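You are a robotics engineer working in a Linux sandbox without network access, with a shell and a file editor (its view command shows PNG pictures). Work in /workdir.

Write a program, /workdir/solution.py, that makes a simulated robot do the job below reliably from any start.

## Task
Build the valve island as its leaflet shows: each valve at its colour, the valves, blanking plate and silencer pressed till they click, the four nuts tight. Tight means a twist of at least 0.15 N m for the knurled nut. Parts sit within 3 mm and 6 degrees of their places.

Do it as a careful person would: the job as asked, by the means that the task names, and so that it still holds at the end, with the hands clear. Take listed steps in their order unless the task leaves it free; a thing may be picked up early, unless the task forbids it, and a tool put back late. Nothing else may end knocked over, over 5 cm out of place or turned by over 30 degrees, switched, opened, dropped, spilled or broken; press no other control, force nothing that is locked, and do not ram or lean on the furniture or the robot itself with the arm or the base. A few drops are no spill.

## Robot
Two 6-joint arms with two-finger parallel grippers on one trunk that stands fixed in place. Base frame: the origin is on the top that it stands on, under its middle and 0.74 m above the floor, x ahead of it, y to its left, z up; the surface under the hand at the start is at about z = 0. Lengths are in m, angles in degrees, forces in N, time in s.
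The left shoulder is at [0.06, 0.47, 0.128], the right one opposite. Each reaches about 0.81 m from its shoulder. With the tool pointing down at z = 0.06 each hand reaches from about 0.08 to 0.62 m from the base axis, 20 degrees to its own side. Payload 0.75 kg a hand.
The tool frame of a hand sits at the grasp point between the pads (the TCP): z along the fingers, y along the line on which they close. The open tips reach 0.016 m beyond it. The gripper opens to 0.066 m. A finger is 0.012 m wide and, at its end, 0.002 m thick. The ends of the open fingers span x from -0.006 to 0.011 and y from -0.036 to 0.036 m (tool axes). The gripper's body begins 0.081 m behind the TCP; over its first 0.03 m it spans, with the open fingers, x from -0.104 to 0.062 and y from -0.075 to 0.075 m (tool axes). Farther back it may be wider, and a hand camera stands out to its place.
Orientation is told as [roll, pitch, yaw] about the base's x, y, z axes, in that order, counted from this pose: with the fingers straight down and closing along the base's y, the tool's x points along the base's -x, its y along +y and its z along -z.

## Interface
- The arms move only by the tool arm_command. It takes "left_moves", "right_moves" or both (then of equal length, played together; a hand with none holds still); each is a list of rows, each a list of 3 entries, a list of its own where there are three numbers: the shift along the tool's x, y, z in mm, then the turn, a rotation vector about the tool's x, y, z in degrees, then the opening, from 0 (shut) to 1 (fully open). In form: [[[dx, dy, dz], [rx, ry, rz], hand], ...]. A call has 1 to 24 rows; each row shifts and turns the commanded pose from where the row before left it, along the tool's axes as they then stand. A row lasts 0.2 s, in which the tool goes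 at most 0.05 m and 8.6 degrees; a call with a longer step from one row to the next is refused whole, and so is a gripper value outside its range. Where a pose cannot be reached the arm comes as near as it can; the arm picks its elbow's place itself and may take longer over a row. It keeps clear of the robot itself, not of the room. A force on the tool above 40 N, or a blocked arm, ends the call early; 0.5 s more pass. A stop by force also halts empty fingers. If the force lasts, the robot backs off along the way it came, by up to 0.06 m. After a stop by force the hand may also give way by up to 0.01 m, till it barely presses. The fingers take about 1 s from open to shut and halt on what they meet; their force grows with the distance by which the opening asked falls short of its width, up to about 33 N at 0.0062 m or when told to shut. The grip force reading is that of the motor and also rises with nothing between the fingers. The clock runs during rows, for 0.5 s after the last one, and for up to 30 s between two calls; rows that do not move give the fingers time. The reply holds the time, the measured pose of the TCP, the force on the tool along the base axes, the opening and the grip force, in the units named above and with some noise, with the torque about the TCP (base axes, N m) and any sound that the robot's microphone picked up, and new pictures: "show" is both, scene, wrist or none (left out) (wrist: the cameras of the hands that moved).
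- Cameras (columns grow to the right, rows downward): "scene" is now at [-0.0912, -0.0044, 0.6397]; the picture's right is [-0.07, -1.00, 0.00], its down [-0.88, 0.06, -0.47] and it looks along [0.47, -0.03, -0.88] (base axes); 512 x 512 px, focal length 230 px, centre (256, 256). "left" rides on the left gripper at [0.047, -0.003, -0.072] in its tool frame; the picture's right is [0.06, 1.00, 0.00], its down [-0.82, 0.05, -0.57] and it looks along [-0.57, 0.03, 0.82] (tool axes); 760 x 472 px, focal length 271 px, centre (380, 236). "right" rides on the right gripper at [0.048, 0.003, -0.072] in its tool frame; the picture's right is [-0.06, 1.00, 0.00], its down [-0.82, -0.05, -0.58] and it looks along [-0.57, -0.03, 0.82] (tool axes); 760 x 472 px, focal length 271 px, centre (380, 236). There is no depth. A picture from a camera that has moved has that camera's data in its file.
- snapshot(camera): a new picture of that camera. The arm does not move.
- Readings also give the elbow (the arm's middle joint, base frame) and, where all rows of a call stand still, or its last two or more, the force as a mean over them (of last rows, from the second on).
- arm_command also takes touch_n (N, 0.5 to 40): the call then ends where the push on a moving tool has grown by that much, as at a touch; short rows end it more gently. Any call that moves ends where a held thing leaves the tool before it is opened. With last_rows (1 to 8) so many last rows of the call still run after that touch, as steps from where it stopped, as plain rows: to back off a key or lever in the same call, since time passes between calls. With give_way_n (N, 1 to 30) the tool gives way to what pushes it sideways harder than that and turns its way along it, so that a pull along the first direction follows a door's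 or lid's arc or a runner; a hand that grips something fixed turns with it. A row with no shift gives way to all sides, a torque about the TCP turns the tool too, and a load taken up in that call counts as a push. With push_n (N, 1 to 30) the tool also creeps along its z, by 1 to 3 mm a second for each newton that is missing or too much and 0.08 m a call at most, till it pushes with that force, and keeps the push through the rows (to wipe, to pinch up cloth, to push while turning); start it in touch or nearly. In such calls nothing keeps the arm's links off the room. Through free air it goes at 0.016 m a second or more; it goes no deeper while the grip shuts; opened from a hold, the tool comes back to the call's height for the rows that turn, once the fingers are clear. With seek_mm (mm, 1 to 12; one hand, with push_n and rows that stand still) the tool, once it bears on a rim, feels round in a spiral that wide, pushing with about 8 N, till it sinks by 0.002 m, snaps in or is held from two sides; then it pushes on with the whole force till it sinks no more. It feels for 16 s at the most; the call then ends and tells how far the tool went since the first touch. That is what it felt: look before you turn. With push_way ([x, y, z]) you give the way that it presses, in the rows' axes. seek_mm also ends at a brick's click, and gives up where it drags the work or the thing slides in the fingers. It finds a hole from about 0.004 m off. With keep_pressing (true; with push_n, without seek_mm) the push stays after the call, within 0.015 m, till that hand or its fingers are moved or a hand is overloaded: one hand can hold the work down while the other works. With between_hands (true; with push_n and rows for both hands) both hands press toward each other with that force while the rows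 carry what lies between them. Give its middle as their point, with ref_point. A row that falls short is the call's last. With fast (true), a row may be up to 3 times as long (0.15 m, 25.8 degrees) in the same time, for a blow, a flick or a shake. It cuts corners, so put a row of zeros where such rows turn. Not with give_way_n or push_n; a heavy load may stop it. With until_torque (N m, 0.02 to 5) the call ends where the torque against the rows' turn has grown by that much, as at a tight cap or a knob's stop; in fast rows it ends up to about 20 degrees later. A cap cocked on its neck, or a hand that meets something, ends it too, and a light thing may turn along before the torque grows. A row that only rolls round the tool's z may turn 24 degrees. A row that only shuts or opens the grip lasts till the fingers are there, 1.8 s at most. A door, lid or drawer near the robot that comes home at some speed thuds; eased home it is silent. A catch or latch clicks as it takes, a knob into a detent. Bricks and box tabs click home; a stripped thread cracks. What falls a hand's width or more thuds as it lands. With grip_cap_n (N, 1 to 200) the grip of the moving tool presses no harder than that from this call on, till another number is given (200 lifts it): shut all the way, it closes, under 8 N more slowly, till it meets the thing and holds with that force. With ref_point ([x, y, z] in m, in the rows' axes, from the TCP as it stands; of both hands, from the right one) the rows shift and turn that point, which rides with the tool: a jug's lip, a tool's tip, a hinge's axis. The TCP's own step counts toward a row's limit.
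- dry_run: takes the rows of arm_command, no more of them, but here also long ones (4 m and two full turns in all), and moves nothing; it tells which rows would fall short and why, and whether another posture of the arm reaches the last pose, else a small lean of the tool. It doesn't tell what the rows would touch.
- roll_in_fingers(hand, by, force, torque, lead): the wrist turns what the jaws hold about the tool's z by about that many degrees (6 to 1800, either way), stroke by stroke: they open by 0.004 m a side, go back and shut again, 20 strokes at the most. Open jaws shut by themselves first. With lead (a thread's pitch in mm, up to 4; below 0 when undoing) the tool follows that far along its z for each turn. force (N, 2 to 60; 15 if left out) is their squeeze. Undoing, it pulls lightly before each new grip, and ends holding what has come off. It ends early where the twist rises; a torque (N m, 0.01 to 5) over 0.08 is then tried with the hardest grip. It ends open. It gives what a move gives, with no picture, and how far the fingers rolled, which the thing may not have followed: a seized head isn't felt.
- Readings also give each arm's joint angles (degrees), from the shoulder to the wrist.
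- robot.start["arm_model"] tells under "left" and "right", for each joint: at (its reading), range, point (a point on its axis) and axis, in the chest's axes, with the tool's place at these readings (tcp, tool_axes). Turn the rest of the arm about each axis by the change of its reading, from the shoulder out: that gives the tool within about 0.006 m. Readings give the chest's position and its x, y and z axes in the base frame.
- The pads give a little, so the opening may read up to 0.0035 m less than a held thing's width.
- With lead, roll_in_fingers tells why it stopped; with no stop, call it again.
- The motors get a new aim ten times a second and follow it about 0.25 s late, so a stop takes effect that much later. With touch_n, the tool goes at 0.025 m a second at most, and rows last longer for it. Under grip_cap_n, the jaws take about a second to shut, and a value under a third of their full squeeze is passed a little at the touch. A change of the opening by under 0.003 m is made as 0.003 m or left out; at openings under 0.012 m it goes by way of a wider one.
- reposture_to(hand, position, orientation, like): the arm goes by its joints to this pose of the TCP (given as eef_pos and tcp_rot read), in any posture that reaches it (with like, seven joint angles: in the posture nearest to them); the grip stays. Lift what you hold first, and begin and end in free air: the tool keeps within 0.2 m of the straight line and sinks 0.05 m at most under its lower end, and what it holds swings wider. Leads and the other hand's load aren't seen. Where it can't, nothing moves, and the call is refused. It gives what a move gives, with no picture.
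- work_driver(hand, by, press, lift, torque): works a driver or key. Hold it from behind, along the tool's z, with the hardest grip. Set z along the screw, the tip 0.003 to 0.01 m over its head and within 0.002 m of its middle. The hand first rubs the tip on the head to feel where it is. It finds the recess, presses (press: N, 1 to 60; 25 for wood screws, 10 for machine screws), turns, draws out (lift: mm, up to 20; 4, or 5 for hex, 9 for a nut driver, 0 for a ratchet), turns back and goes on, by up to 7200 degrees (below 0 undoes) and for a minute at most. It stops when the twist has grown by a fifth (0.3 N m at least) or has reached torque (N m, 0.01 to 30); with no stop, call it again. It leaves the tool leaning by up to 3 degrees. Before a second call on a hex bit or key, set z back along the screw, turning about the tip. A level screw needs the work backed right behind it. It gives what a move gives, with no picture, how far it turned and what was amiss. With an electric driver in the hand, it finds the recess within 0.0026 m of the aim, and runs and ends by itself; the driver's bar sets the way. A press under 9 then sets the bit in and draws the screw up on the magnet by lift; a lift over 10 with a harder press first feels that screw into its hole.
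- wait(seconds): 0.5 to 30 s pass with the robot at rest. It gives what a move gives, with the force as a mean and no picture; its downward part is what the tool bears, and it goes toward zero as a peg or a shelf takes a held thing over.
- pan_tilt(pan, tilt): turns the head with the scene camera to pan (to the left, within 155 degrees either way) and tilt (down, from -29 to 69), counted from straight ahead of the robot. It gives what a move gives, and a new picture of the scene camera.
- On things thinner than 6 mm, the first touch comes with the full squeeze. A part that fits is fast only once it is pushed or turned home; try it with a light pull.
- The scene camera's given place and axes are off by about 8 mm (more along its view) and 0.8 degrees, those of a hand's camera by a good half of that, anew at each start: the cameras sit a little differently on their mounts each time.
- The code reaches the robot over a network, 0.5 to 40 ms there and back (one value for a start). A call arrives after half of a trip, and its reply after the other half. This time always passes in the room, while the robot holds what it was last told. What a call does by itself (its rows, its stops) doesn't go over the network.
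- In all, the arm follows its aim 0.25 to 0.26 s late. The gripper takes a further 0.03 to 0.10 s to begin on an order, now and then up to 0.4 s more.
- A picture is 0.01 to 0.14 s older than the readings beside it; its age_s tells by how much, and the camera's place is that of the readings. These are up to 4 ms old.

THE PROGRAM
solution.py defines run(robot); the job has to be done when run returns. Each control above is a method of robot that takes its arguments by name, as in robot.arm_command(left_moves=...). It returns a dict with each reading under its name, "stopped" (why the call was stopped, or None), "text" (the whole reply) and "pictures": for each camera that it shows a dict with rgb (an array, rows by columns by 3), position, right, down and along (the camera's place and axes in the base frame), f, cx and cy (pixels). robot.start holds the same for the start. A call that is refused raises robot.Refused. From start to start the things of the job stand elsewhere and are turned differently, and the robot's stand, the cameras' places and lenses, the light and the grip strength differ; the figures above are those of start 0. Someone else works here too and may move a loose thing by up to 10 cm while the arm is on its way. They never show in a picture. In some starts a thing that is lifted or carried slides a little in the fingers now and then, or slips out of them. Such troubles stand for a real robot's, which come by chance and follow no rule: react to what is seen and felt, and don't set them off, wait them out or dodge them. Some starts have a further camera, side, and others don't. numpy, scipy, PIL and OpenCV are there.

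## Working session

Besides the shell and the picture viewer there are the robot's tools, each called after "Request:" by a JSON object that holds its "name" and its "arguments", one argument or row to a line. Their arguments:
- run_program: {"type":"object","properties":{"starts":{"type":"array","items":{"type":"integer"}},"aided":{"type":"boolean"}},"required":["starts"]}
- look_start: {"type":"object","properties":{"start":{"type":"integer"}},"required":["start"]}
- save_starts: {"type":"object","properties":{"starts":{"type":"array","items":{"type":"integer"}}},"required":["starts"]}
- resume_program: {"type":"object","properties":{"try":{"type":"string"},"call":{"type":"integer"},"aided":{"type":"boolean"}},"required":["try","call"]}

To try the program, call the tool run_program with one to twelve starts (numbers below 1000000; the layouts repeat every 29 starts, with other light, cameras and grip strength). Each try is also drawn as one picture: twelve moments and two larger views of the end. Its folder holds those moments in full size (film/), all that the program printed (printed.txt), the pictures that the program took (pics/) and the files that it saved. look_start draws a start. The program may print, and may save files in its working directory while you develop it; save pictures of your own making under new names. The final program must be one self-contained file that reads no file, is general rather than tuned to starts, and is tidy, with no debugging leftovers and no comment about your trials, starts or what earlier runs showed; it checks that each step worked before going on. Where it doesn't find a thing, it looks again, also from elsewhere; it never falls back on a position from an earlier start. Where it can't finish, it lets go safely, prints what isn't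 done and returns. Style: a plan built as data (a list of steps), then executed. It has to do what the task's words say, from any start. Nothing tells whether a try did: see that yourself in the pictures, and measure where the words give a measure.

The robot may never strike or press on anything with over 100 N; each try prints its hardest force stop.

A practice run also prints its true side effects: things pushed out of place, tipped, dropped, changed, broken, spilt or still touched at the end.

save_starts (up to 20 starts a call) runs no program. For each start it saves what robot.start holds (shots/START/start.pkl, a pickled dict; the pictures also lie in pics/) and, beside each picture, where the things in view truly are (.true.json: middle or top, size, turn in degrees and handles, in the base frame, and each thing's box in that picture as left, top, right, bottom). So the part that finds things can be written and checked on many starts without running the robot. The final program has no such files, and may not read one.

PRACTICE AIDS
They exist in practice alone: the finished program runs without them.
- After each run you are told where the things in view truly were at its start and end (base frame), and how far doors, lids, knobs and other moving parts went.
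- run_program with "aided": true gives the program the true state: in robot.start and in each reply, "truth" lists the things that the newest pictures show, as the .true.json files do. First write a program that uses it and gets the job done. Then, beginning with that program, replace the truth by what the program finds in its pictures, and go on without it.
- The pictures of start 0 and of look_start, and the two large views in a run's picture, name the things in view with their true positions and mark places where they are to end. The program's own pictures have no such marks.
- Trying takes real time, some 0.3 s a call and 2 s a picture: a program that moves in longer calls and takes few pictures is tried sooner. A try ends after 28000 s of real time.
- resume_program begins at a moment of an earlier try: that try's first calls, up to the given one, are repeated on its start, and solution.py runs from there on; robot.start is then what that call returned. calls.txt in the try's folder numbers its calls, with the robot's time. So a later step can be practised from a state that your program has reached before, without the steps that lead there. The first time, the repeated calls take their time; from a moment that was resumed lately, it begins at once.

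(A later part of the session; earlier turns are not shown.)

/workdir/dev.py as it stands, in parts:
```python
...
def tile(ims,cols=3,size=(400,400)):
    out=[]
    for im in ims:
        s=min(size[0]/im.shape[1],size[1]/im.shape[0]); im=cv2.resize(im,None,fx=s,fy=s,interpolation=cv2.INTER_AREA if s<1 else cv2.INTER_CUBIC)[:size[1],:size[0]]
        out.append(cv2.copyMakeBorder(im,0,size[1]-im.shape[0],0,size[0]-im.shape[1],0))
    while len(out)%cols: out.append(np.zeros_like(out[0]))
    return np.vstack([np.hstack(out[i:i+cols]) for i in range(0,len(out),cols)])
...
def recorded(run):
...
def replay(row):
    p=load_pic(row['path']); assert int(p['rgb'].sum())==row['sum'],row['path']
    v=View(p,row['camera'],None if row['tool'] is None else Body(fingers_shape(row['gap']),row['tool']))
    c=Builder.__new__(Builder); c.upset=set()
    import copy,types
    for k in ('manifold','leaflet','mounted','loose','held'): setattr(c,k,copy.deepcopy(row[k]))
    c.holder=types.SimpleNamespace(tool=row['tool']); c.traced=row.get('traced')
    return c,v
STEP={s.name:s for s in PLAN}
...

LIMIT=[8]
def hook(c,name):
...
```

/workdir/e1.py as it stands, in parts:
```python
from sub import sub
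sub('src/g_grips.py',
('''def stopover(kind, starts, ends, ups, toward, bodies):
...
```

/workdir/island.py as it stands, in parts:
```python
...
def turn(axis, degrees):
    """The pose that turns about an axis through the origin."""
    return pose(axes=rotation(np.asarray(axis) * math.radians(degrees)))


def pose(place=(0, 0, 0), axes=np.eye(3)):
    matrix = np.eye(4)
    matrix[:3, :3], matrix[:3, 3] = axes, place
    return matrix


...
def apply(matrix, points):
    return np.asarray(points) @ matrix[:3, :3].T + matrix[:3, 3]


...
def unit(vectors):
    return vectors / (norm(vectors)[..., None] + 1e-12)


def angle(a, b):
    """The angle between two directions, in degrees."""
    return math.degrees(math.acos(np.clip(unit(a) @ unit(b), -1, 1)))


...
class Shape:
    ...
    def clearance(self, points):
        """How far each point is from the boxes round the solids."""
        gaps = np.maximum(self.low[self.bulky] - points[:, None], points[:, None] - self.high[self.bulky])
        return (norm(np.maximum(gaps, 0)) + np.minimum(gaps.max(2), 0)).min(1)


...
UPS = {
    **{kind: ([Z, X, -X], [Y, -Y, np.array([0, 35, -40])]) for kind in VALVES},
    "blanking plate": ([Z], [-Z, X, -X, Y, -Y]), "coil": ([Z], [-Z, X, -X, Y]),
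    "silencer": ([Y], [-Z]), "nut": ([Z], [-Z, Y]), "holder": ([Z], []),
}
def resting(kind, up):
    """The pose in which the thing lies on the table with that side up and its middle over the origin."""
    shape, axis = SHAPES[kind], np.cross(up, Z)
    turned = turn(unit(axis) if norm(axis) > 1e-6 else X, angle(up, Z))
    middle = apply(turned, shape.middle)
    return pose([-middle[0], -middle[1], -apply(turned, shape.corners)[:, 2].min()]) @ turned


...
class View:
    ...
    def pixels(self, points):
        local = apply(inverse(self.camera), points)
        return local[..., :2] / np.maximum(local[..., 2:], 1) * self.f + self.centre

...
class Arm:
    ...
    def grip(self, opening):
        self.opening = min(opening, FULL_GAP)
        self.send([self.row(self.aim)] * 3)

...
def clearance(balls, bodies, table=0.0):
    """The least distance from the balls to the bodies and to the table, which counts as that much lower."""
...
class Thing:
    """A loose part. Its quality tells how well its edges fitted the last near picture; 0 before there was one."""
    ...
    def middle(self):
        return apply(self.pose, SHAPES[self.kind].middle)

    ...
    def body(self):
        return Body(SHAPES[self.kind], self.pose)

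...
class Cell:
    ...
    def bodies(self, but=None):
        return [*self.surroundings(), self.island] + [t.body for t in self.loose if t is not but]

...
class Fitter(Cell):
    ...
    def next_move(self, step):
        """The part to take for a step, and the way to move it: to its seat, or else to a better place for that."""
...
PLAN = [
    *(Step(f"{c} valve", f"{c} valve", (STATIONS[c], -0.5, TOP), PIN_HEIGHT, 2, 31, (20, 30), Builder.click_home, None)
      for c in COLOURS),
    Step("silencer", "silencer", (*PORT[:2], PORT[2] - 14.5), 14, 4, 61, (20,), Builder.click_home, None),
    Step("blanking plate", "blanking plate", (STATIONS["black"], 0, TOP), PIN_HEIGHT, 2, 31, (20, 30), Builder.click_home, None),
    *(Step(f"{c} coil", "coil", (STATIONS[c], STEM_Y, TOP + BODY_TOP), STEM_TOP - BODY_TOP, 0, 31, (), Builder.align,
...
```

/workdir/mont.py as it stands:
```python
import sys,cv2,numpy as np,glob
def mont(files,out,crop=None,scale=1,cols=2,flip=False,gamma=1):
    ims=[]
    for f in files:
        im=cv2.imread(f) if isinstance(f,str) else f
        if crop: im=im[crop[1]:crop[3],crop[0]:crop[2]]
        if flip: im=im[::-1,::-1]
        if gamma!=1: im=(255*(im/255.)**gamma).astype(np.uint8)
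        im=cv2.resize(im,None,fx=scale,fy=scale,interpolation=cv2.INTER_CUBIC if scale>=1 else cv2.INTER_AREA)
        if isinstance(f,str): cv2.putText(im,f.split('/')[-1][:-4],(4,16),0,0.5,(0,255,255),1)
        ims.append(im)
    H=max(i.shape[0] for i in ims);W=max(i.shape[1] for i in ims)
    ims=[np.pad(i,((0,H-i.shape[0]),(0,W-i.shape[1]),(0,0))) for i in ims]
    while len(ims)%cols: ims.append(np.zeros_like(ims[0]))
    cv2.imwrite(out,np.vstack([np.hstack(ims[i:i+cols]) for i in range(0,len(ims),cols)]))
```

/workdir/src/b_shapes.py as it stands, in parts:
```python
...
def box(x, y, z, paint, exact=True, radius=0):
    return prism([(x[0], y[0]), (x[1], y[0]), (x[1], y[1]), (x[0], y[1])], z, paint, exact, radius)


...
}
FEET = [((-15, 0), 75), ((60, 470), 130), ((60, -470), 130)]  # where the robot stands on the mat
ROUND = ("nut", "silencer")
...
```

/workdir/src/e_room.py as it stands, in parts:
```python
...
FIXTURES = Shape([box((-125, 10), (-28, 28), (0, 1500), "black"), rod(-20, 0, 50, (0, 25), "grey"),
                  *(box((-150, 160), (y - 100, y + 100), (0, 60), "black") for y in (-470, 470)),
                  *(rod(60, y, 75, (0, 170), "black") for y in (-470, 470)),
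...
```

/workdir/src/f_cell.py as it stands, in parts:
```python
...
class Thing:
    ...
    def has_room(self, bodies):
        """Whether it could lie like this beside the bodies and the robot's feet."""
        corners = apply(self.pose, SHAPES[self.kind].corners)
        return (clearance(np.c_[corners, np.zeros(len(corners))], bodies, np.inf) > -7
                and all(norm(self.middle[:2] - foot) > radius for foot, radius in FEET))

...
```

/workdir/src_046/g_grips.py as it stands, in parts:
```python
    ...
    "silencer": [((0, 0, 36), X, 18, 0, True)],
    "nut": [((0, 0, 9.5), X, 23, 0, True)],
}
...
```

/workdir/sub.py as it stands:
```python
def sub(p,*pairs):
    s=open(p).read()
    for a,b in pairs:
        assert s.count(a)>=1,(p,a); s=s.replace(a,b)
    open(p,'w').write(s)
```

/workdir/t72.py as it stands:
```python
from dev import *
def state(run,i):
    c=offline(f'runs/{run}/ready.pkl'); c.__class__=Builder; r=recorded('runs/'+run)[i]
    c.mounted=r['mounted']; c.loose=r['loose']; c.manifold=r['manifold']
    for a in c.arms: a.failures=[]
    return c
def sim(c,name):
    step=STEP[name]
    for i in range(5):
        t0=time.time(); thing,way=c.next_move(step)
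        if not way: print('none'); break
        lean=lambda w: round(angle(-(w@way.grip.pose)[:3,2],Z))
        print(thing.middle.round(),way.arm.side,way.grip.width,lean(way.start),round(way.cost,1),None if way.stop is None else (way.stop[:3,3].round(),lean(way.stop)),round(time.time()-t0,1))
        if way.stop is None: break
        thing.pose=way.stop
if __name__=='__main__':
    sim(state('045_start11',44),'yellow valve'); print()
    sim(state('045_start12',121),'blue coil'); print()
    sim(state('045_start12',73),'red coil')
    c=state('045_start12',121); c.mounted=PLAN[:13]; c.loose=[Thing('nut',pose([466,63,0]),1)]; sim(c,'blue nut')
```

Request:
{"name": "run_program", "arguments": {
  "starts": [65,66,71,74,75,76]
}}

```text
start 65: the program ran to its end; ended at 1718 s after 1119 calls; force stops 0; side effects: none; picture: runs/051_start65/film.png
truly, at the start (base frame, m): valve manifold middle [0.3, -0.118, 0.025], turned -86.0 degrees; solenoid coil middle [0.162, -0.151, 0.014], turned -62.0 degrees; solenoid coil middle [0.417, -0.137, 0.014], turned 5.0 degrees; solenoid coil middle [0.205, -0.461, 0.014], turned 37.0 degrees; solenoid coil middle [0.426, -0.505, 0.014], turned 90.0 degrees; red valve middle [0.363, 0.307, 0.015], turned -94.0 degrees; knurled nut middle [0.45, 0.219, 0.007], turned 160.0 degrees; green valve middle [0.137, 0.093, 0.015], turned -51.0 degrees; knurled nut middle [0.377, 0.191, 0.007], turned -112.0 degrees; yellow valve middle [0.096, 0.189, 0.015], turned 50.0 degrees; knurled nut middle [0.484, 0.317, 0.007], turned -112.0 degrees; blue valve middle [0.291, 0.162, 0.015], turned 124.0 degrees; knurled nut middle [0.367, 0.465, 0.007], turned -67.0 degrees; silencer middle [0.32, -0.415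, 0.009], turned -121.0 degrees; blanking plate middle [0.202, -0.33, 0.01], turned 83.0 degrees; valve island leaflet middle [0.587, -0.127, 0.133], turned -79.0 degrees
truly, at the end (base frame, m): valve manifold middle [0.3, -0.118, 0.025], turned -86.0 degrees; solenoid coil middle [0.322, -0.106, 0.08], turned -86.0 degrees; solenoid coil middle [0.315, -0.011, 0.08], turned -86.0 degrees; solenoid coil middle [0.326, -0.154, 0.08], turned -85.0 degrees; solenoid coil middle [0.319, -0.058, 0.08], turned -86.0 degrees; red valve middle [0.295, -0.012, 0.07], turned -86.0 degrees; knurled nut middle [0.32, -0.155, 0.101], turned -89.0 degrees; green valve middle [0.299, -0.06, 0.07], turned -86.0 degrees; knurled nut middle [0.316, -0.107, 0.101], turned 179.0 degrees; yellow valve middle [0.302, -0.108, 0.07], turned -86.0 degrees; knurled nut middle [0.312, -0.059, 0.101], turned 100.0 degrees; blue valve middle [0.306, -0.156, 0.07], turned -86.0 degrees; knurled nut middle [0.309, -0.011, 0.101], turned -140.0 degrees; silencer middle [0.321, -0.253, 0.063], turned 16.0 degrees; blanking plate middle [0.309, -0.204, 0.044], turned -86.0 degrees; silencer holder middle [0.38, -0.405, 0.009], turned -90.0 degrees

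start 66: the program ran to its end; ended at 1624 s after 1074 calls; force stops 0; side effects: none; picture: runs/051_start66/film.png
truly, at the start (base frame, m): valve manifold middle [0.33, -0.133, 0.025], turned -63.0 degrees; solenoid coil middle [0.252, -0.442, 0.014], turned -119.0 degrees; solenoid coil middle [0.182, -0.272, 0.014], turned -178.0 degrees; solenoid coil middle [0.251, -0.357, 0.014], turned 179.0 degrees; solenoid coil middle [0.184, -0.547, 0.014], turned -29.0 degrees; red valve middle [0.164, 0.258, 0.015], turned -155.0 degrees; knurled nut middle [0.411, 0.143, 0.007], turned 60.0 degrees; green valve middle [0.167, 0.138, 0.015], turned -16.0 degrees; knurled nut middle [0.384, 0.214, 0.007], turned -101.0 degrees; yellow valve middle [0.275, 0.341, 0.015], turned 148.0 degrees; knurled nut middle [0.52, 0.267, 0.007], turned -123.0 degrees; blue valve middle [0.295, 0.228, 0.015], turned 175.0 degrees; knurled nut middle [0.45, 0.281, 0.007], turned -103.0 degrees; silencer middle [0.41, -0.473, 0.009], turned -65.0 degrees; blanking plate middle [0.514, -0.366, 0.01], turned 8.0 degrees; valve island leaflet middle [0.604, -0.048, 0.133], turned -95.0 degrees
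truly, at the end (base frame, m): valve manifold middle [0.33, -0.133, 0.025], turned -63.0 degrees; solenoid coil middle [0.347, -0.114, 0.08], turned -65.0 degrees; solenoid coil middle [0.325, -0.07, 0.08], turned -63.0 degrees; solenoid coil middle [0.303, -0.027, 0.08], turned -64.0 degrees; solenoid coil middle [0.368, -0.156, 0.08], turned -63.0 degrees; red valve middle [0.285, -0.037, 0.07], turned -63.0 degrees; knurled nut middle [0.319, -0.074, 0.101], turned -131.0 degrees; green valve middle [0.307, -0.08, 0.07], turned -63.0 degrees; knurled nut middle [0.298, -0.031, 0.101], turned 144.0 degrees; yellow valve middle [0.328, -0.123, 0.07], turned -63.0 degrees; knurled nut middle [0.362, -0.16, 0.101], turned 171.0 degrees; blue valve middle [0.35, -0.166, 0.07], turned -64.0 degrees; knurled nut middle [0.341, -0.117, 0.101], turned 151.0 degrees; silencer middle [0.401, -0.25, 0.063], turned 152.0 degrees; blanking plate middle [0.371, -0.209, 0.044], turned -63.0 degrees; silencer holder middle [0.38, -0.405, 0.009], turned -90.0 degrees

start 71: the program crashed; ended at 1255 s after 767 calls; force stops 0; side effects: none; picture: runs/051_start71/film.png
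truly, at the start (base frame, m): valve manifold middle [0.341, -0.094, 0.025], turned -89.0 degrees; solenoid coil middle [0.478, -0.203, 0.014], turned 64.0 degrees; solenoid coil middle [0.32, -0.586, 0.014], turned -166.0 degrees; solenoid coil middle [0.188, -0.253, 0.014], turned 148.0 degrees; solenoid coil middle [0.399, -0.291, 0.014], turned 87.0 degrees; red valve middle [0.114, 0.225, 0.015], turned -78.0 degrees; knurled nut middle [0.464, -0.032, 0.007], turned -132.0 degrees; green valve middle [0.228, 0.04, 0.015], turned -103.0 degrees; knurled nut middle [0.354, 0.252, 0.007], turned -74.0 degrees; yellow valve middle [0.276, 0.341, 0.015], turned 119.0 degrees; knurled nut middle [0.334, 0.141, 0.007], turned 104.0 degrees; blue valve middle [0.269, 0.144, 0.036], turned -103.0 degrees; knurled nut middle [0.511, 0.309, 0.007], turned -137.0 degrees; silencer middle [0.466, -0.479, 0.009], turned 57.0 degrees; blanking plate middle [0.501, -0.401, 0.01], turned 71.0 degrees; valve island leaflet middle [0.636, -0.131, 0.133], turned -84.0 degrees
truly, at the end (base frame, m): valve manifold middle [0.341, -0.094, 0.025], turned -89.0 degrees; solenoid coil middle [0.365, -0.132, 0.08], turned -89.0 degrees; solenoid coil middle [0.364, -0.085, 0.08], turned -88.0 degrees; solenoid coil middle [0.363, -0.036, 0.08], turned -89.0 degrees; solenoid coil middle [0.362, 0.012, 0.08], turned -88.0 degrees; red valve middle [0.342, 0.011, 0.07], turned -89.0 degrees; knurled nut middle [0.464, -0.032, 0.007], turned -132.0 degrees; green valve middle [0.343, -0.037, 0.07], turned -89.0 degrees; knurled nut middle [0.104, 0.356, 0.011], turned 150.0 degrees; yellow valve middle [0.344, -0.085, 0.07], turned -89.0 degrees; knurled nut middle [0.371, 0.157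, 0.007], turned -143.0 degrees; blue valve middle [0.344, -0.133, 0.07], turned -89.0 degrees; knurled nut middle [0.356, 0.012, 0.101], turned 150.0 degrees; silencer middle [0.354, -0.231, 0.063], turned 141.0 degrees; blanking plate middle [0.345, -0.181, 0.044], turned -89.0 degrees; silencer holder middle [0.38, -0.405, 0.009], turned -90.0 degrees
yellow valve: the yellow valve can't be made out in the fingers
red nut: the left arm was stopped in row 6 (left hand): the held thing left the tool; the commanded pose is now the measured one
red nut: the left arm was stopped in row 16 (left hand): the held thing left the tool; the commanded pose is now the measured one
green nut: no hand can get at the nut
green nut: no hand can get at the nut
green nut: no hand can get at the nut
green nut: no hand can get at the nut
green nut: no hand can get at the nut
too many troubles

start 74: the program ran to its end; ended at 1727 s after 1121 calls; force stops 0; side effects: none; picture: runs/051_start74/film.png
truly, at the start (base frame, m): valve manifold middle [0.145, -0.09, 0.025], turned -90.0 degrees; solenoid coil middle [0.218, -0.515, 0.014], turned 77.0 degrees; solenoid coil middle [0.204, -0.306, 0.014], turned 169.0 degrees; solenoid coil middle [0.282, -0.097, 0.014], turned -117.0 degrees; solenoid coil middle [0.334, -0.181, 0.014], turned 137.0 degrees; red valve middle [0.094, 0.253, 0.015], turned -33.0 degrees; knurled nut middle [0.296, 0.054, 0.007], turned 102.0 degrees; green valve middle [0.335, -0.016, 0.015], turned -56.0 degrees; knurled nut middle [0.233, 0.202, 0.007], turned -3.0 degrees; yellow valve middle [0.227, 0.387, 0.015], turned -176.0 degrees; knurled nut middle [0.401, 0.196, 0.007], turned -178.0 degrees; blue valve middle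 [0.119, 0.154, 0.015], turned 122.0 degrees; knurled nut middle [0.391, 0.32, 0.007], turned 35.0 degrees; silencer middle [0.439, -0.43, 0.009], turned 147.0 degrees; blanking plate middle [0.326, -0.33, 0.01], turned -175.0 degrees; valve island leaflet middle [0.567, -0.056, 0.133], turned -97.0 degrees
truly, at the end (base frame, m): valve manifold middle [0.145, -0.089, 0.025], turned -90.0 degrees; solenoid coil middle [0.167, -0.128, 0.08], turned -92.0 degrees; solenoid coil middle [0.168, -0.032, 0.08], turned -91.0 degrees; solenoid coil middle [0.168, 0.016, 0.08], turned -91.0 degrees; solenoid coil middle [0.168, -0.08, 0.08], turned -91.0 degrees; red valve middle [0.148, 0.016, 0.07], turned -90.0 degrees; knurled nut middle [0.162, -0.08, 0.101], turned 7.0 degrees; green valve middle [0.148, -0.032, 0.07], turned -90.0 degrees; knurled nut middle [0.162, -0.032, 0.101], turned -85.0 degrees; yellow valve middle [0.148, -0.08, 0.07], turned -90.0 degrees; knurled nut middle [0.161, -0.128, 0.101], turned -7.0 degrees; blue valve middle [0.147, -0.128, 0.07], turned -90.0 degrees; knurled nut middle [0.162, 0.016, 0.101], turned -51.0 degrees; silencer middle [0.155, -0.226, 0.063], turned 0.0 degrees; blanking plate middle [0.147, -0.176, 0.044], turned -91.0 degrees; silencer holder middle [0.33, -0.405, 0.009], turned -90.0 degrees

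start 75: the program ran to its end; ended at 1653 s after 1097 calls; force stops 0; side effects: none; picture: runs/051_start75/film.png
truly, at the start (base frame, m): valve manifold middle [0.289, 0.018, 0.025], turned -87.0 degrees; solenoid coil middle [0.177, 0.014, 0.014], turned -25.0 degrees; solenoid coil middle [0.273, -0.214, 0.014], turned -90.0 degrees; solenoid coil middle [0.133, -0.097, 0.014], turned -98.0 degrees; solenoid coil middle [0.1, -0.172, 0.014], turned -85.0 degrees; red valve middle [0.387, 0.288, 0.015], turned 23.0 degrees; knurled nut middle [0.33, 0.22, 0.007], turned 172.0 degrees; green valve middle [0.137, 0.174, 0.015], turned -6.0 degrees; knurled nut middle [0.261, 0.279, 0.007], turned -87.0 degrees; yellow valve middle [0.239, 0.461, 0.015], turned -58.0 degrees; knurled nut middle [0.309, 0.433, 0.007], turned 162.0 degrees; blue valve middle [0.032, 0.285, 0.015], turned -14.0 degrees; knurled nut middle [0.462, 0.371, 0.007], turned -53.0 degrees; silencer middle [0.371, -0.204, 0.009], turned 59.0 degrees; blanking plate middle [0.399, -0.088, 0.01], turned -110.0 degrees; silencer holder middle [0.33, -0.305, 0.009], turned -90.0 degrees
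truly, at the end (base frame, m): valve manifold middle [0.287, 0.018, 0.025], turned -87.0 degrees; solenoid coil middle [0.308, 0.076, 0.08], turned -88.0 degrees; solenoid coil middle [0.31, 0.028, 0.08], turned -87.0 degrees; solenoid coil middle [0.306, 0.124, 0.08], turned -87.0 degrees; solenoid coil middle [0.312, -0.019, 0.08], turned -87.0 degrees; red valve middle [0.285, 0.123, 0.07], turned -88.0 degrees; knurled nut middle [0.299, 0.124, 0.101], turned 71.0 degrees; green valve middle [0.287, 0.075, 0.07], turned -87.0 degrees; knurled nut middle [0.306, -0.02, 0.101], turned -172.0 degrees; yellow valve middle [0.29, 0.027, 0.07], turned -88.0 degrees; knurled nut middle [0.301, 0.076, 0.101], turned 83.0 degrees; blue valve middle [0.292, -0.021, 0.07], turned -88.0 degrees; knurled nut middle [0.304, 0.028, 0.101], turned -124.0 degrees; silencer middle [0.304, -0.118, 0.063], turned 141.0 degrees; blanking plate middle [0.294, -0.068, 0.044], turned -88.0 degrees; silencer holder middle [0.33, -0.305, 0.009], turned -90.0 degrees
yellow valve: the yellow valve can't be made out in the fingers

start 76: the program ran to its end; ended at 1544 s after 1042 calls; force stops 0; side effects: none; picture: runs/051_start76/film.png
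truly, at the start (base frame, m): valve manifold middle [0.244, 0.068, 0.025], turned 39.0 degrees; solenoid coil middle [0.127, -0.308, 0.014], turned -120.0 degrees; solenoid coil middle [0.465, -0.161, 0.014], turned -51.0 degrees; solenoid coil middle [0.497, -0.24, 0.014], turned -99.0 degrees; solenoid coil middle [0.254, -0.252, 0.014], turned 26.0 degrees; red valve middle [0.327, 0.367, 0.015], turned -151.0 degrees; knurled nut middle [0.433, 0.198, 0.007], turned -5.0 degrees; green valve middle [0.286, 0.254, 0.036], turned -94.0 degrees; knurled nut middle [0.387, 0.293, 0.007], turned -138.0 degrees; yellow valve middle [0.315, 0.499, 0.015], turned 162.0 degrees; knurled nut middle [0.543, 0.283, 0.007], turned -11.0 degrees; blue valve middle [0.181, 0.258, 0.036], turned -79.0 degrees; knurled nut middle [0.445, 0.381, 0.007], turned 33.0 degrees; silencer middle [0.532, -0.294, 0.009], turned -20.0 degrees; blanking plate middle [0.26, -0.142, 0.01], turned -73.0 degrees; silencer holder middle [0.38, -0.305, 0.009], turned -90.0 degrees
truly, at the end (base frame, m): valve manifold middle [0.244, 0.068, 0.025], turned 39.0 degrees; solenoid coil middle [0.259, 0.11, 0.08], turned 39.0 degrees; solenoid coil middle [0.222, 0.08, 0.08], turned 39.0 degrees; solenoid coil middle [0.185, 0.051, 0.08], turned 38.0 degrees; solenoid coil middle [0.147, 0.02, 0.08], turned 38.0 degrees; red valve middle [0.16, 0.004, 0.07], turned 39.0 degrees; knurled nut middle [0.263, 0.106, 0.101], turned 6.0 degrees; green valve middle [0.197, 0.034, 0.07], turned 39.0 degrees; knurled nut middle [0.188, 0.045, 0.101], turned -90.0 degrees; yellow valve middle [0.234, 0.065, 0.07], turned 40.0 degrees; knurled nut middle [0.151, 0.015, 0.101], turned 47.0 degrees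; blue valve middle [0.272, 0.095, 0.07], turned 38.0 degrees; knurled nut middle [0.225, 0.075, 0.101], turned 67.0 degrees; silencer middle [0.343, 0.163, 0.063], turned -75.0 degrees; blanking plate middle [0.309, 0.125, 0.044], turned 39.0 degrees; silencer holder middle [0.38, -0.305, 0.009], turned -90.0 degrees
```

```bash
cd /workdir && sh show.sh 051_start71 "STEP red nut" 90 | cut -c1-190
```

```text
#106 STEP red nut
#107 identify [510 306 0] nut [511 311 7] [1 7] 0.99
#108 identify [356 248 0] nut [355 253 7] [1 7] 0.99
move nut [355 253 7] left 0.0 23 lean 0 None
#110 near 0.9 [-0.3 -0.3 -0.1 0.1 0 0]
#111 gripped 0.88 86 [-0.3 0.2 0.2 -0.1 0 0]
 ! 892.9 | stopped in row 6 (left hand): the held thing left the tool ([368.5, 212.4, 129.0], [-2.3, 1.3, -1.8], 0.0)
TROUBLE red nut the left arm was stopped in row 6 (left hand): the held thing left the tool
#112 manifold 0.81 0.89 [348 -98]
#113 identify [510 306 0] nut [511 311 7] [1 7] 0.97
#114 identify [336 138 0] nut [335 142 7] [1 6.9] 0.96
move nut [335 142 7] left 0.0 23 lean 0 None
#116 near 0.9 [-0.1 -0.1 0.1 0 0.1 0]
#117 gripped 0.88 86 [-0.2 0.1 0.5 -0.4 0 0]
 ! 938.9 | stopped in row 16 (left hand): the held thing left the tool ([361.4, 19.8, 146.0], [1.6, -1.4, 1.4], 0.0)
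TROUBLE red nut the left arm was stopped in row 16 (left hand): the held thing left the tool
#118 manifold 0.81 0.88 [348 -98]
#119 identify [510 306 0] nut [512 311 7] [1 6.9] 0.89
#120 identify [372 154 0] nut [372 158 7] [1 6.7] 0.96
move nut [512 311 7] left 0.0 23 lean 0 None
#122 near 0.89 [0 0 0.1 -0.1 0 0]
#123 gripped 0.91 91 [-0.9 0 -0.1 -0.2 0.1 0]
#124 held 0.94 90 [0 -0.2 -0.2 -0.3 0 0] island 0.69 316 [0.5 0.2 0.6 0 0 0.1] rel [0.5 -1.6 30.7 -0.3 0.1 0.1]
#125 held 0.95 91 [0 0.1 0.1 0.1 0 0] island 0.67 276 [-0.1 0.1 0.4 0 -0.1 0.1] rel [0.1 0.4 17.9 0.1 0.4 0.1]
 entry [-0.2 0.1 15.3 -0.1 0 -0.3]
 down nut [0.1 -0.2 7.8 0 -0.6 0]
#126 island 0.62 132 [-0.4 0.7 0.2 0 0 0.4]
#127 nut 0.86 [0.8 -0.1] 1.0 [1.5 1.7 26]
 strokes 0.86/0.02
#128 nut 0.79 [0.3 0.1] 1.0 [0 -0.6 29.6]
 strokes 1.72/0.05
#129 nut 0.82 [0 0.1] 0.8 [0.7 -0.7 25.5]
 strokes 2.58/-0.01
#130 nut 0.79 [-0.5 -0.4] -2.0 [-0.8 -0.3 29.9]
 strokes 3.43/0.04
#131 nut 0.83 [0.2 -0.1] 1.1 [-0.3 -0.7 30.4]
 strokes 4.29/0.03
#132 nut 0.77 [-0.3 -0.1] -2.0 [1 -0.2 29.6]
 strokes 5.15/0.06
#133 nut 0.85 [0 0.1] 1.1 [0.5 -0.9 29.9]
 strokes 5.5/0.06 5.54/0.05 5.58/0.02 5.62/0.08 5.65/0.05 5.69/0.06 5.73/0.08 5.77/0.03 5.81/0.04 5.85/0.06 5.89/0.03 5.93/0.02 5.96/0.09 6.0/0.23
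#134 nut 0.81 [0.8 0] 0.9 [-1.2 0.6 29]
 strokes 6.04/0.09 6.07/0.42
#135 nut 0.8 [-0.2 -0.1] 1.2 [0.1 -0.7 26]
#136 island 0.64 172 [0 0.3 -0.1 0 0 0.4]
 present 0.94 1.89 1.64
MARK red_nut 1171.5
STEP green nut
TROUBLE green nut no hand can get at the nut
#137 manifold 0.81 0.89 [348 -98]
#138 identify [372 154 0] nut [372 158 7] [1 6.5] 0.91
TROUBLE green nut no hand can get at the nut
#139 manifold 0.8 0.89 [348 -98]
#140 identify [372 154 0] nut [372 157 7] [1 6.5] 0.94
TROUBLE green nut no hand can get at the nut
#141 manifold 0.8 0.89 [348 -98]
#142 identify [372 154 0] nut [372 158 7] [1 6.7] 0.98
TROUBLE green nut no hand can get at the nut
#143 manifold 0.81 0.89 [348 -98]
#144 identify [372 154 0] nut [372 158 7] [1 6.7] 0.97
TROUBLE green nut no hand can get at the nut
```

View /workdir/runs/051_start71/film.png

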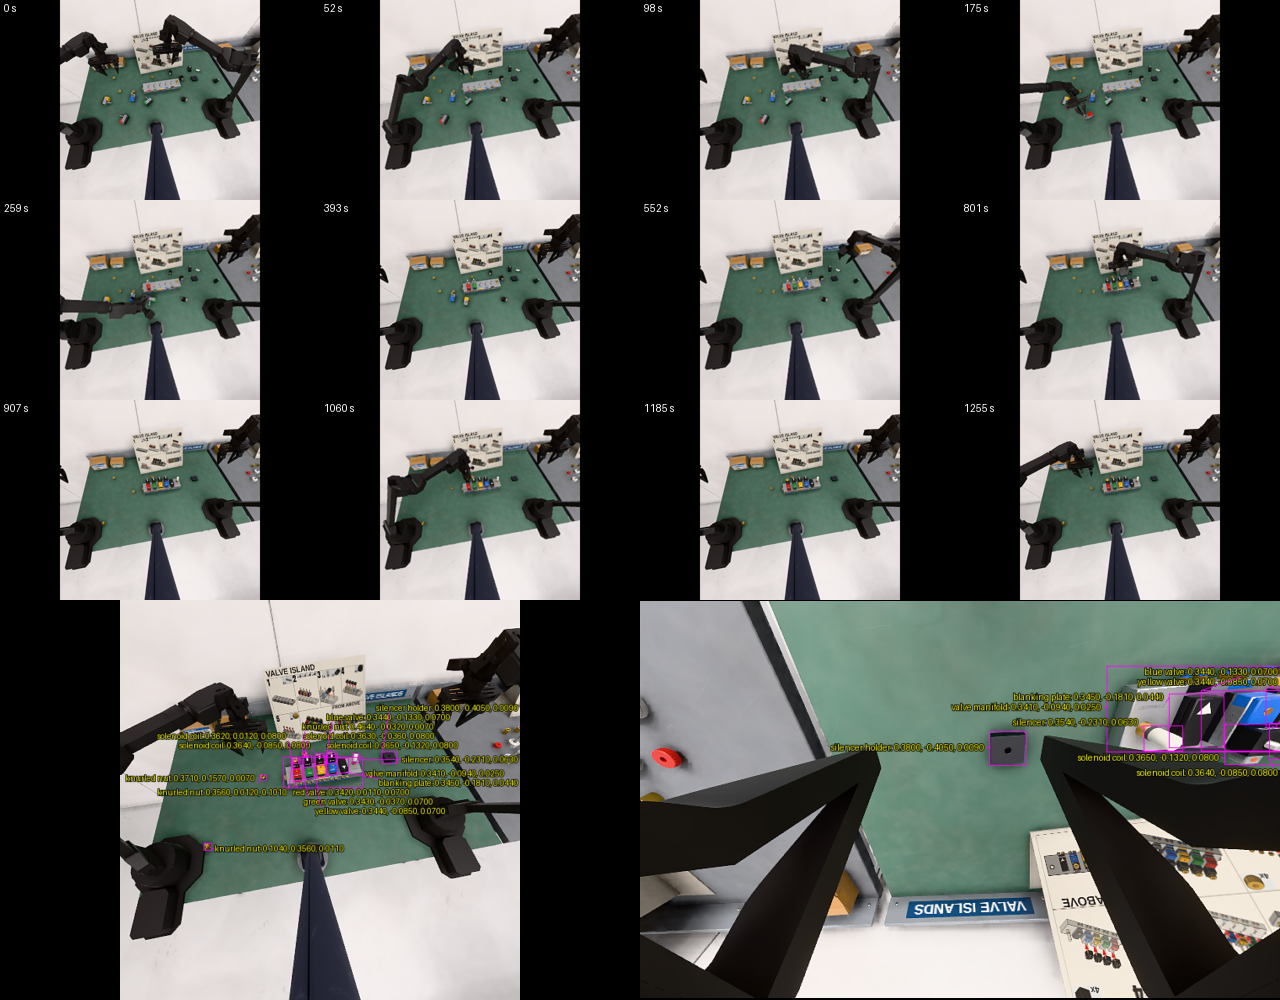

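```bash
cd /workdir && cat > t84.py <<'E'
from dev import *
rows=recorded('runs/051_start71')
c,v=replay(rows[138]); 
for r in (rows[139],rows[141]): print([(t.kind,t.middle.round(),t.pose[2,2].round(1),round(t.quality,2)) for t in r['loose']])
t=[t for t in rows[139]['loose'] if t.kind=='nut'][0]
c2,s=replay(rows[139])
def crop(v,p,r,k):
    x,y=v.pixels(np.array(p,float)).astype(int); return cv2.resize(v.rgb[max(y-r,0):y+r,max(x-r,0):x+r,::-1],None,fx=k,fy=k,interpolation=cv2.INTER_CUBIC)
cv2.imwrite('v/a.png',tile([crop(v,t.middle,40,6),crop(s,[104,356,11],70,4),crop(s,[464,-32,7],50,5)],3,(500,500)))
E
python t84.py
```

```text
[('holder', array([ 385., -400.,    9.]), np.float64(1.0), 0.0), ('nut', array([372., 158.,   7.]), np.float64(-1.0), np.float64(0.91))]
[('holder', array([ 385., -400.,    9.]), np.float64(1.0), 0.0), ('nut', array([372., 157.,   7.]), np.float64(-1.0), np.float64(0.94))]
```

View /workdir/v/a.png

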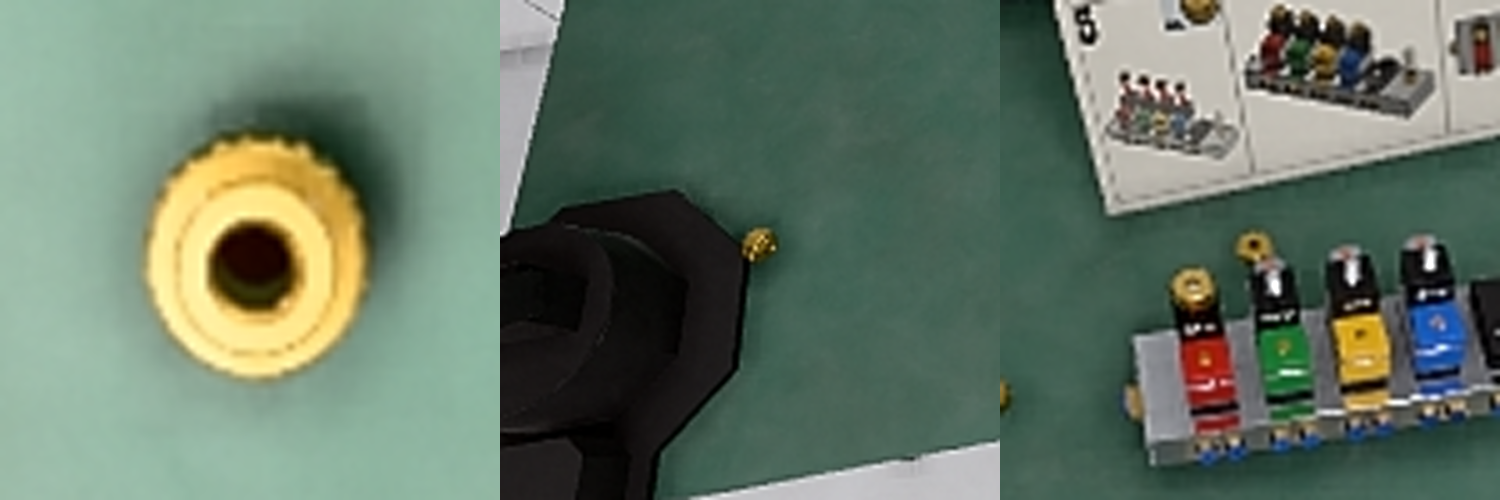

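```bash
cd /workdir && python - <<'E'
from sub import sub
sub('src/g_grips.py',('''    "nut": [((0, 0, 9.5), X, 23, 0, True)],''','''    "nut": [((0, 0, 9.5), X, 23, 0, True), ((0, 0, 6), X, 23, 2, False), ((0, 0, 7), Z, 14, 4, False)],'''))
E
sh build.sh; cat > t85.py <<'E'
from t72 import *
I.log=lambda *a:0
def chain_of(c,name):
    step=STEP[name]; out=[]
    for i in range(6):
        thing,way=c.next_move(step)
        if not way: return out+['NONE']
        lean=lambda w: round(angle(-(w@way.grip.pose)[:3,2],Z))
        out.append('%s%d/%d'%(way.arm.side[0],way.grip.width,lean(way.start))+('' if way.stop is None else '>%d'%lean(way.stop)+str((way.stop[2,:3]).round().astype(int)).replace(' ','')))
        if way.stop is None: return out
        thing.pose=way.stop
    return out+['LOOP']
if __name__=='__main__':
  rng=np.random.default_rng(int(sys.argv[1]))
  for run in sys.argv[2:]:
    c=state(run,30)
    for name in ('green valve','silencer','blanking plate','green coil','green nut'):
        s=STEP[name]; c.mounted=PLAN[:PLAN.index(s)]
        for up in UPS[s.kind][0][1:]+UPS[s.kind][1]:
            while True:
                t=Thing(s.kind,pose([rng.uniform(100,480),rng.uniform(-450,450),0])@turn(Z,rng.uniform(0,360))@resting(s.kind,up),1)
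                c.loose=[]; P=apply(t.pose,t.body.shape.corners)
                if clearance(np.c_[P,np.zeros(len(P))],c.bodies(),np.inf)>3: break
            c.loose=[t]; m=t.middle.round()[:2]; gap=clearance(np.c_[P,np.zeros(len(P))],c.bodies(but=t),np.inf); t0=time.time(); r=chain_of(c,name)
            print(run[-2:],s.kind,unit(up*1.).round(1),m,round(gap),' '.join(r),'%.0fs'%(time.time()-t0),flush=True)
E
(python t85.py 1 051_start71 051_start76 > v/p1.txt & python t85.py 2 051_start74 050_start58 > v/p2.txt; wait); cat v/p1.txt v/p2.txt | sed 's/\. / /g; s/\.\]/]/g; s/  */ /g'
```

```text
71 green valve [1 0 0] [294 405] 98 l9/30>60[001] l30/15 1s
71 green valve [-1 -0 -0] [ 460 -169] 29 r9/30>60[001] r30/15 1s
71 green valve [0 1 0] [415 -82] 11 r30/0>0[010] l30/45>45[001] r30/15 2s
71 green valve [-0 -1 -0] [110 228] 103 l30/45>45[001] l30/15 1s
71 green valve [ 0 0.7 -0.8] [225 260] 111 l30/19>30[010] r30/45>45[001] l30/15 2s
71 silencer [-0 -0 -1] [ 272 -329] 77 r18/45>45[010] r18/30 1s
71 blanking plate [-0 -0 -1] [ 177 -214] 94 r30/45>45[010] r30/45>45[001] r60/0 4s
71 blanking plate [1 0 0] [207 -13] 76 l20/0>0[100] r60/45>45[001] r60/0 6s
71 blanking plate [-1 -0 -0] [465 202] 112 l60/45>45[001] r60/0 1s
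71 blanking plate [0 1 0] [ 205 -305] 65 r30/0>0[010] r30/45>45[001] r60/0 2s
71 blanking plate [-0 -1 -0] [ 296 -346] 76 r30/45>45[001] r60/0 1s
71 coil [-0 -0 -1] [395 102] 24 l40/45>45[-100] l40/45>45[001] r28/0 2s
71 coil [1 0 0] [115 26] 69 r40/45>45[001] r28/0 1s
71 coil [-1 -0 -0] [124 127] 102 l40/45>45[001] r28/0 1s
71 coil [0 1 0] [156 288] 64 l28/0>0[010] l28/45>45[001] r28/0 2s
71 nut [-0 -0 -1] [ 399 -278] 16 r23/45>45[010] r23/45>45[001] r23/0 3s
71 nut [0 1 0] [427 339] 190 l23/45>45[001] r23/0 2s
76 green valve [1 0 0] [374 302] 65 l9/45>45[001] l30/15 1s
76 green valve [-1 -0 -0] [ 466 -315] 95 r9/45>45[001] r30/15 1s
76 green valve [0 1 0] [440 -70] 56 l30/45>45[001] r30/15 1s
76 green valve [-0 -1 -0] [109 156] 83 l30/45>45[001] l30/15 1s
76 green valve [ 0 0.7 -0.8] [414 347] 119 l30/19>30[010] l30/45>45[001] l30/15 2s
76 silencer [-0 -0 -1] [193 242] 116 l18/45>45[010] l18/30 1s
76 blanking plate [-0 -0 -1] [ 416 -394] 181 r30/45>45[0-10] r30/45>45[001] l60/0 2s
76 blanking plate [1 0 0] [ 163 -112] 47 r60/45>45[001] l60/0 1s
76 blanking plate [-1 -0 -0] [ 363 -289] 158 r60/45>45[001] l60/0 1s
76 blanking plate [0 1 0] [ 102 -214] 140 r30/45>45[001] l60/0 1s
76 blanking plate [-0 -1 -0] [140 120] 47 l30/0>0[0-10] l30/45>45[001] l60/0 2s
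76 coil [-0 -0 -1] [430 119] 23 l28/0>0[00-1] r28/45>45[010] l28/45>45[001] l28/0 4s
76 coil [1 0 0] [ 479 -231] 36 r40/45>45[001] r28/0 1s
76 coil [-1 -0 -0] [ 128 -218] 136 r40/0>0[-100] r40/45>45[001] r28/0 5s
76 coil [0 1 0] [ 365 -334] 189 r28/45>45[001] r28/0 1s
76 nut [-0 -0 -1] [323 306] 95 l23/45>45[010] l23/45>45[001] l23/0 3s
76 nut [0 1 0] [239 -46] 26 l23/0>0[010] r23/45>45[001] l23/0 4s
74 green valve [1 0 0] [350 56] 117 l9/45>45[001] l30/15 1s
74 green valve [-1 -0 -0] [264 152] 85 l9/45>45[001] l30/15 1s
74 green valve [0 1 0] [341 421] 146 l30/45>45[001] l30/15 1s
74 green valve [-0 -1 -0] [ 249 -281] 48 r30/30>60[001] r30/15 1s
74 green valve [ 0 0.7 -0.8] [294 352] 100 l30/19>30[010] l30/45>45[001] l30/15 2s
74 silencer [-0 -0 -1] [221 382] 52 l18/45>45[010] r18/45 1s
74 blanking plate [-0 -0 -1] [ 364 -354] 166 r30/45>45[010] r30/45>45[001] r60/0 2s
74 blanking plate [1 0 0] [177 346] 3 l20/15>15[100] l60/45>45[001] r60/0 2s
74 blanking plate [-1 -0 -0] [423 130] 182 l20/0>0[-100] r60/45>45[001] r60/0 5s
74 blanking plate [0 1 0] [296 84] 87 r30/45>45[001] r60/0 1s
74 blanking plate [-0 -1 -0] [267 353] 91 l30/45>45[001] r60/0 1s
74 coil [-0 -0 -1] [415 -2] 191 l28/45>45[010] r28/45>45[001] l28/0 2s
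74 coil [1 0 0] [229 21] 10 l28/15>15[100] r40/45>45[001] l28/0 2s
74 coil [-1 -0 -0] [273 358] 90 l40/45>45[001] l28/0 1s
74 coil [0 1 0] [246 426] 67 l28/0>0[010] l28/45>45[001] l28/0 2s
74 nut [-0 -0 -1] [391 -84] 184 r23/45>45[010] r23/45>45[001] r23/0 4s
74 nut [0 1 0] [ 165 -287] 28 r23/0>0[010] r23/45>45[001] r23/0 3s
58 green valve [1 0 0] [292 418] 103 l9/45>45[001] l30/15 1s
58 green valve [-1 -0 -0] [213 384] 16 l9/45>45[001] l30/15 1s
58 green valve [0 1 0] [ 105 -183] 54 r30/45>45[001] r30/15 1s
58 green valve [-0 -1 -0] [ 414 -351] 52 r30/45>45[001] r30/15 1s
58 green valve [ 0 0.7 -0.8] [473 -49] 16 r30/11>60[010] r30/30>60[001] r30/15 2s
58 silencer [-0 -0 -1] [ 299 -444] 130 r18/45>45[010] r18/45 2s
58 blanking plate [-0 -0 -1] [ 333 -193] 101 r30/30>60[0-10] r30/45>45[001] r60/0 3s
58 blanking plate [1 0 0] [ 466 -397] 76 r60/45>45[001] r60/0 1s
58 blanking plate [-1 -0 -0] [314 244] 168 l60/45>45[001] l60/0 1s
58 blanking plate [0 1 0] [443 330] 173 l30/45>45[001] l60/0 1s
58 blanking plate [-0 -1 -0] [ 133 -221] 115 r30/45>45[001] r60/0 1s
58 coil [-0 -0 -1] [413 42] 17 l40/45>45[-100] r40/45>45[001] r28/0 2s
58 coil [1 0 0] [254 427] 71 l40/45>45[001] r28/0 1s
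58 coil [-1 -0 -0] [ 468 -410] 78 r40/45>45[001] r28/0 1s
58 coil [0 1 0] [313 192] 142 l28/45>45[001] r28/0 1s
58 nut [-0 -0 -1] [ 309 -190] 115 r23/45>45[010] r23/45>45[001] r23/0 4s
58 nut [0 1 0] [ 178 -218] 125 r23/0>0[010] r23/45>45[001] r23/0 3s
```

```bash
cd /workdir && python - <<'E'
from sub import sub
sub('src/b_shapes.py',('FEET = [((-15, 0), 75), ((60, 470), 130), ((60, -470), 130)]','FEET = [((-15, 0), 55), ((60, 470), 108), ((60, -470), 108)]'))
sub('src/f_cell.py',('''        """Whether it could lie like this beside the bodies and the robot's feet."""''','''        """Whether it could lie like this beside the bodies and the robot's feet, which only what rolls gets close to."""'''),
('> radius for foot, radius in FEET))','> radius + 22 * (self.kind not in ROUND) for foot, radius in FEET))'))
sub('src/e_room.py',('''*(box((-150, 160), (y - 100, y + 100), (0, 60), "black") for y in (-470, 470)),''','''*(box((-150, x), (y - 100, y + 100), (0, z), "black") for y in (-470, 470) for x, z in ((0, 60), (160, 25))),'''))
E
sh build.sh; sed -i 's/^LIMIT=\[8\]/LIMIT=[14]/' dev.py; cat > t86.py <<'E'
from t85 import *
c=state('051_start71',138)
for yaw in range(0,360,30):
    c.loose=[Thing('nut',pose([104,356,0])@turn(Z,yaw)@resting('nut',Y),1)]; print(yaw,chain_of(c,'green nut'))
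c.loose=[Thing('nut',pose([464,-32,0]),1)]; print(chain_of(c,'green nut'))
E
python t86.py; sh from.sh 051_start71 red_nut
```

```text
0 ['l23/30>30[010]', 'l23/45>45[001]', 'r23/0']
30 ['NONE']
60 ['l14/45>45[010]', 'l23/45>45[001]', 'r23/0']
90 ['l14/30>30[010]', 'l23/45>45[001]', 'r23/0']
120 ['NONE']
150 ['l23/45>45[010]', 'l23/45>45[001]', 'r23/0']
180 ['l23/30>30[010]', 'l23/45>45[001]', 'r23/0']
210 ['NONE']
240 ['l14/45>45[010]', 'l23/45>45[001]', 'r23/0']
270 ['l14/30>30[010]', 'l23/45>45[001]', 'r23/0']
300 ['NONE']
330 ['l23/45>45[001]', 'r23/0']
['r23/15']
727 1171.5 s wait
```

```bash
cd /workdir && cat solution.py && wc -l src/*.py && cat build.sh full.sh from.sh
```

```text
import sys; sys.path.insert(0,'/workdir')
from dev import *
def run(robot):
    c=fitter(robot,'/workdir/runs/051_start71/red_nut.pkl')
    if '': del I.PLAN[[s.name for s in PLAN].index('')+1:]
    work(c)
   137 src/a_geometry.py
   213 src/b_shapes.py
   351 src/c_vision.py
   253 src/d_arm.py
    98 src/e_room.py
   294 src/f_cell.py
   150 src/g_grips.py
   206 src/h_work.py
   356 src/i_mount.py
    60 src/j_run.py
    25 src/z_log.py
  2143 total
cd /workdir; cat src/*.py > island.py
cd /workdir; sh build.sh; printf "import sys; sys.path.insert(0,'/workdir')\nfrom dev import *\n" > solution.py
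# usage: from.sh RUN MARK [last step]  -> writes solution.py that goes on after that mark
R=/workdir/runs/$1; T=$(grep "MARK $2 " $R/out.txt | awk '{print $3}'); grep " $T s wait" $R/calls.txt
cat > /workdir/solution.py <<EE
import sys; sys.path.insert(0,'/workdir')
from dev import *
def run(robot):
    c=fitter(robot,'$R/$2.pkl')
    if '$3': del I.PLAN[[s.name for s in PLAN].index('$3')+1:]
    work(c)
EE
```

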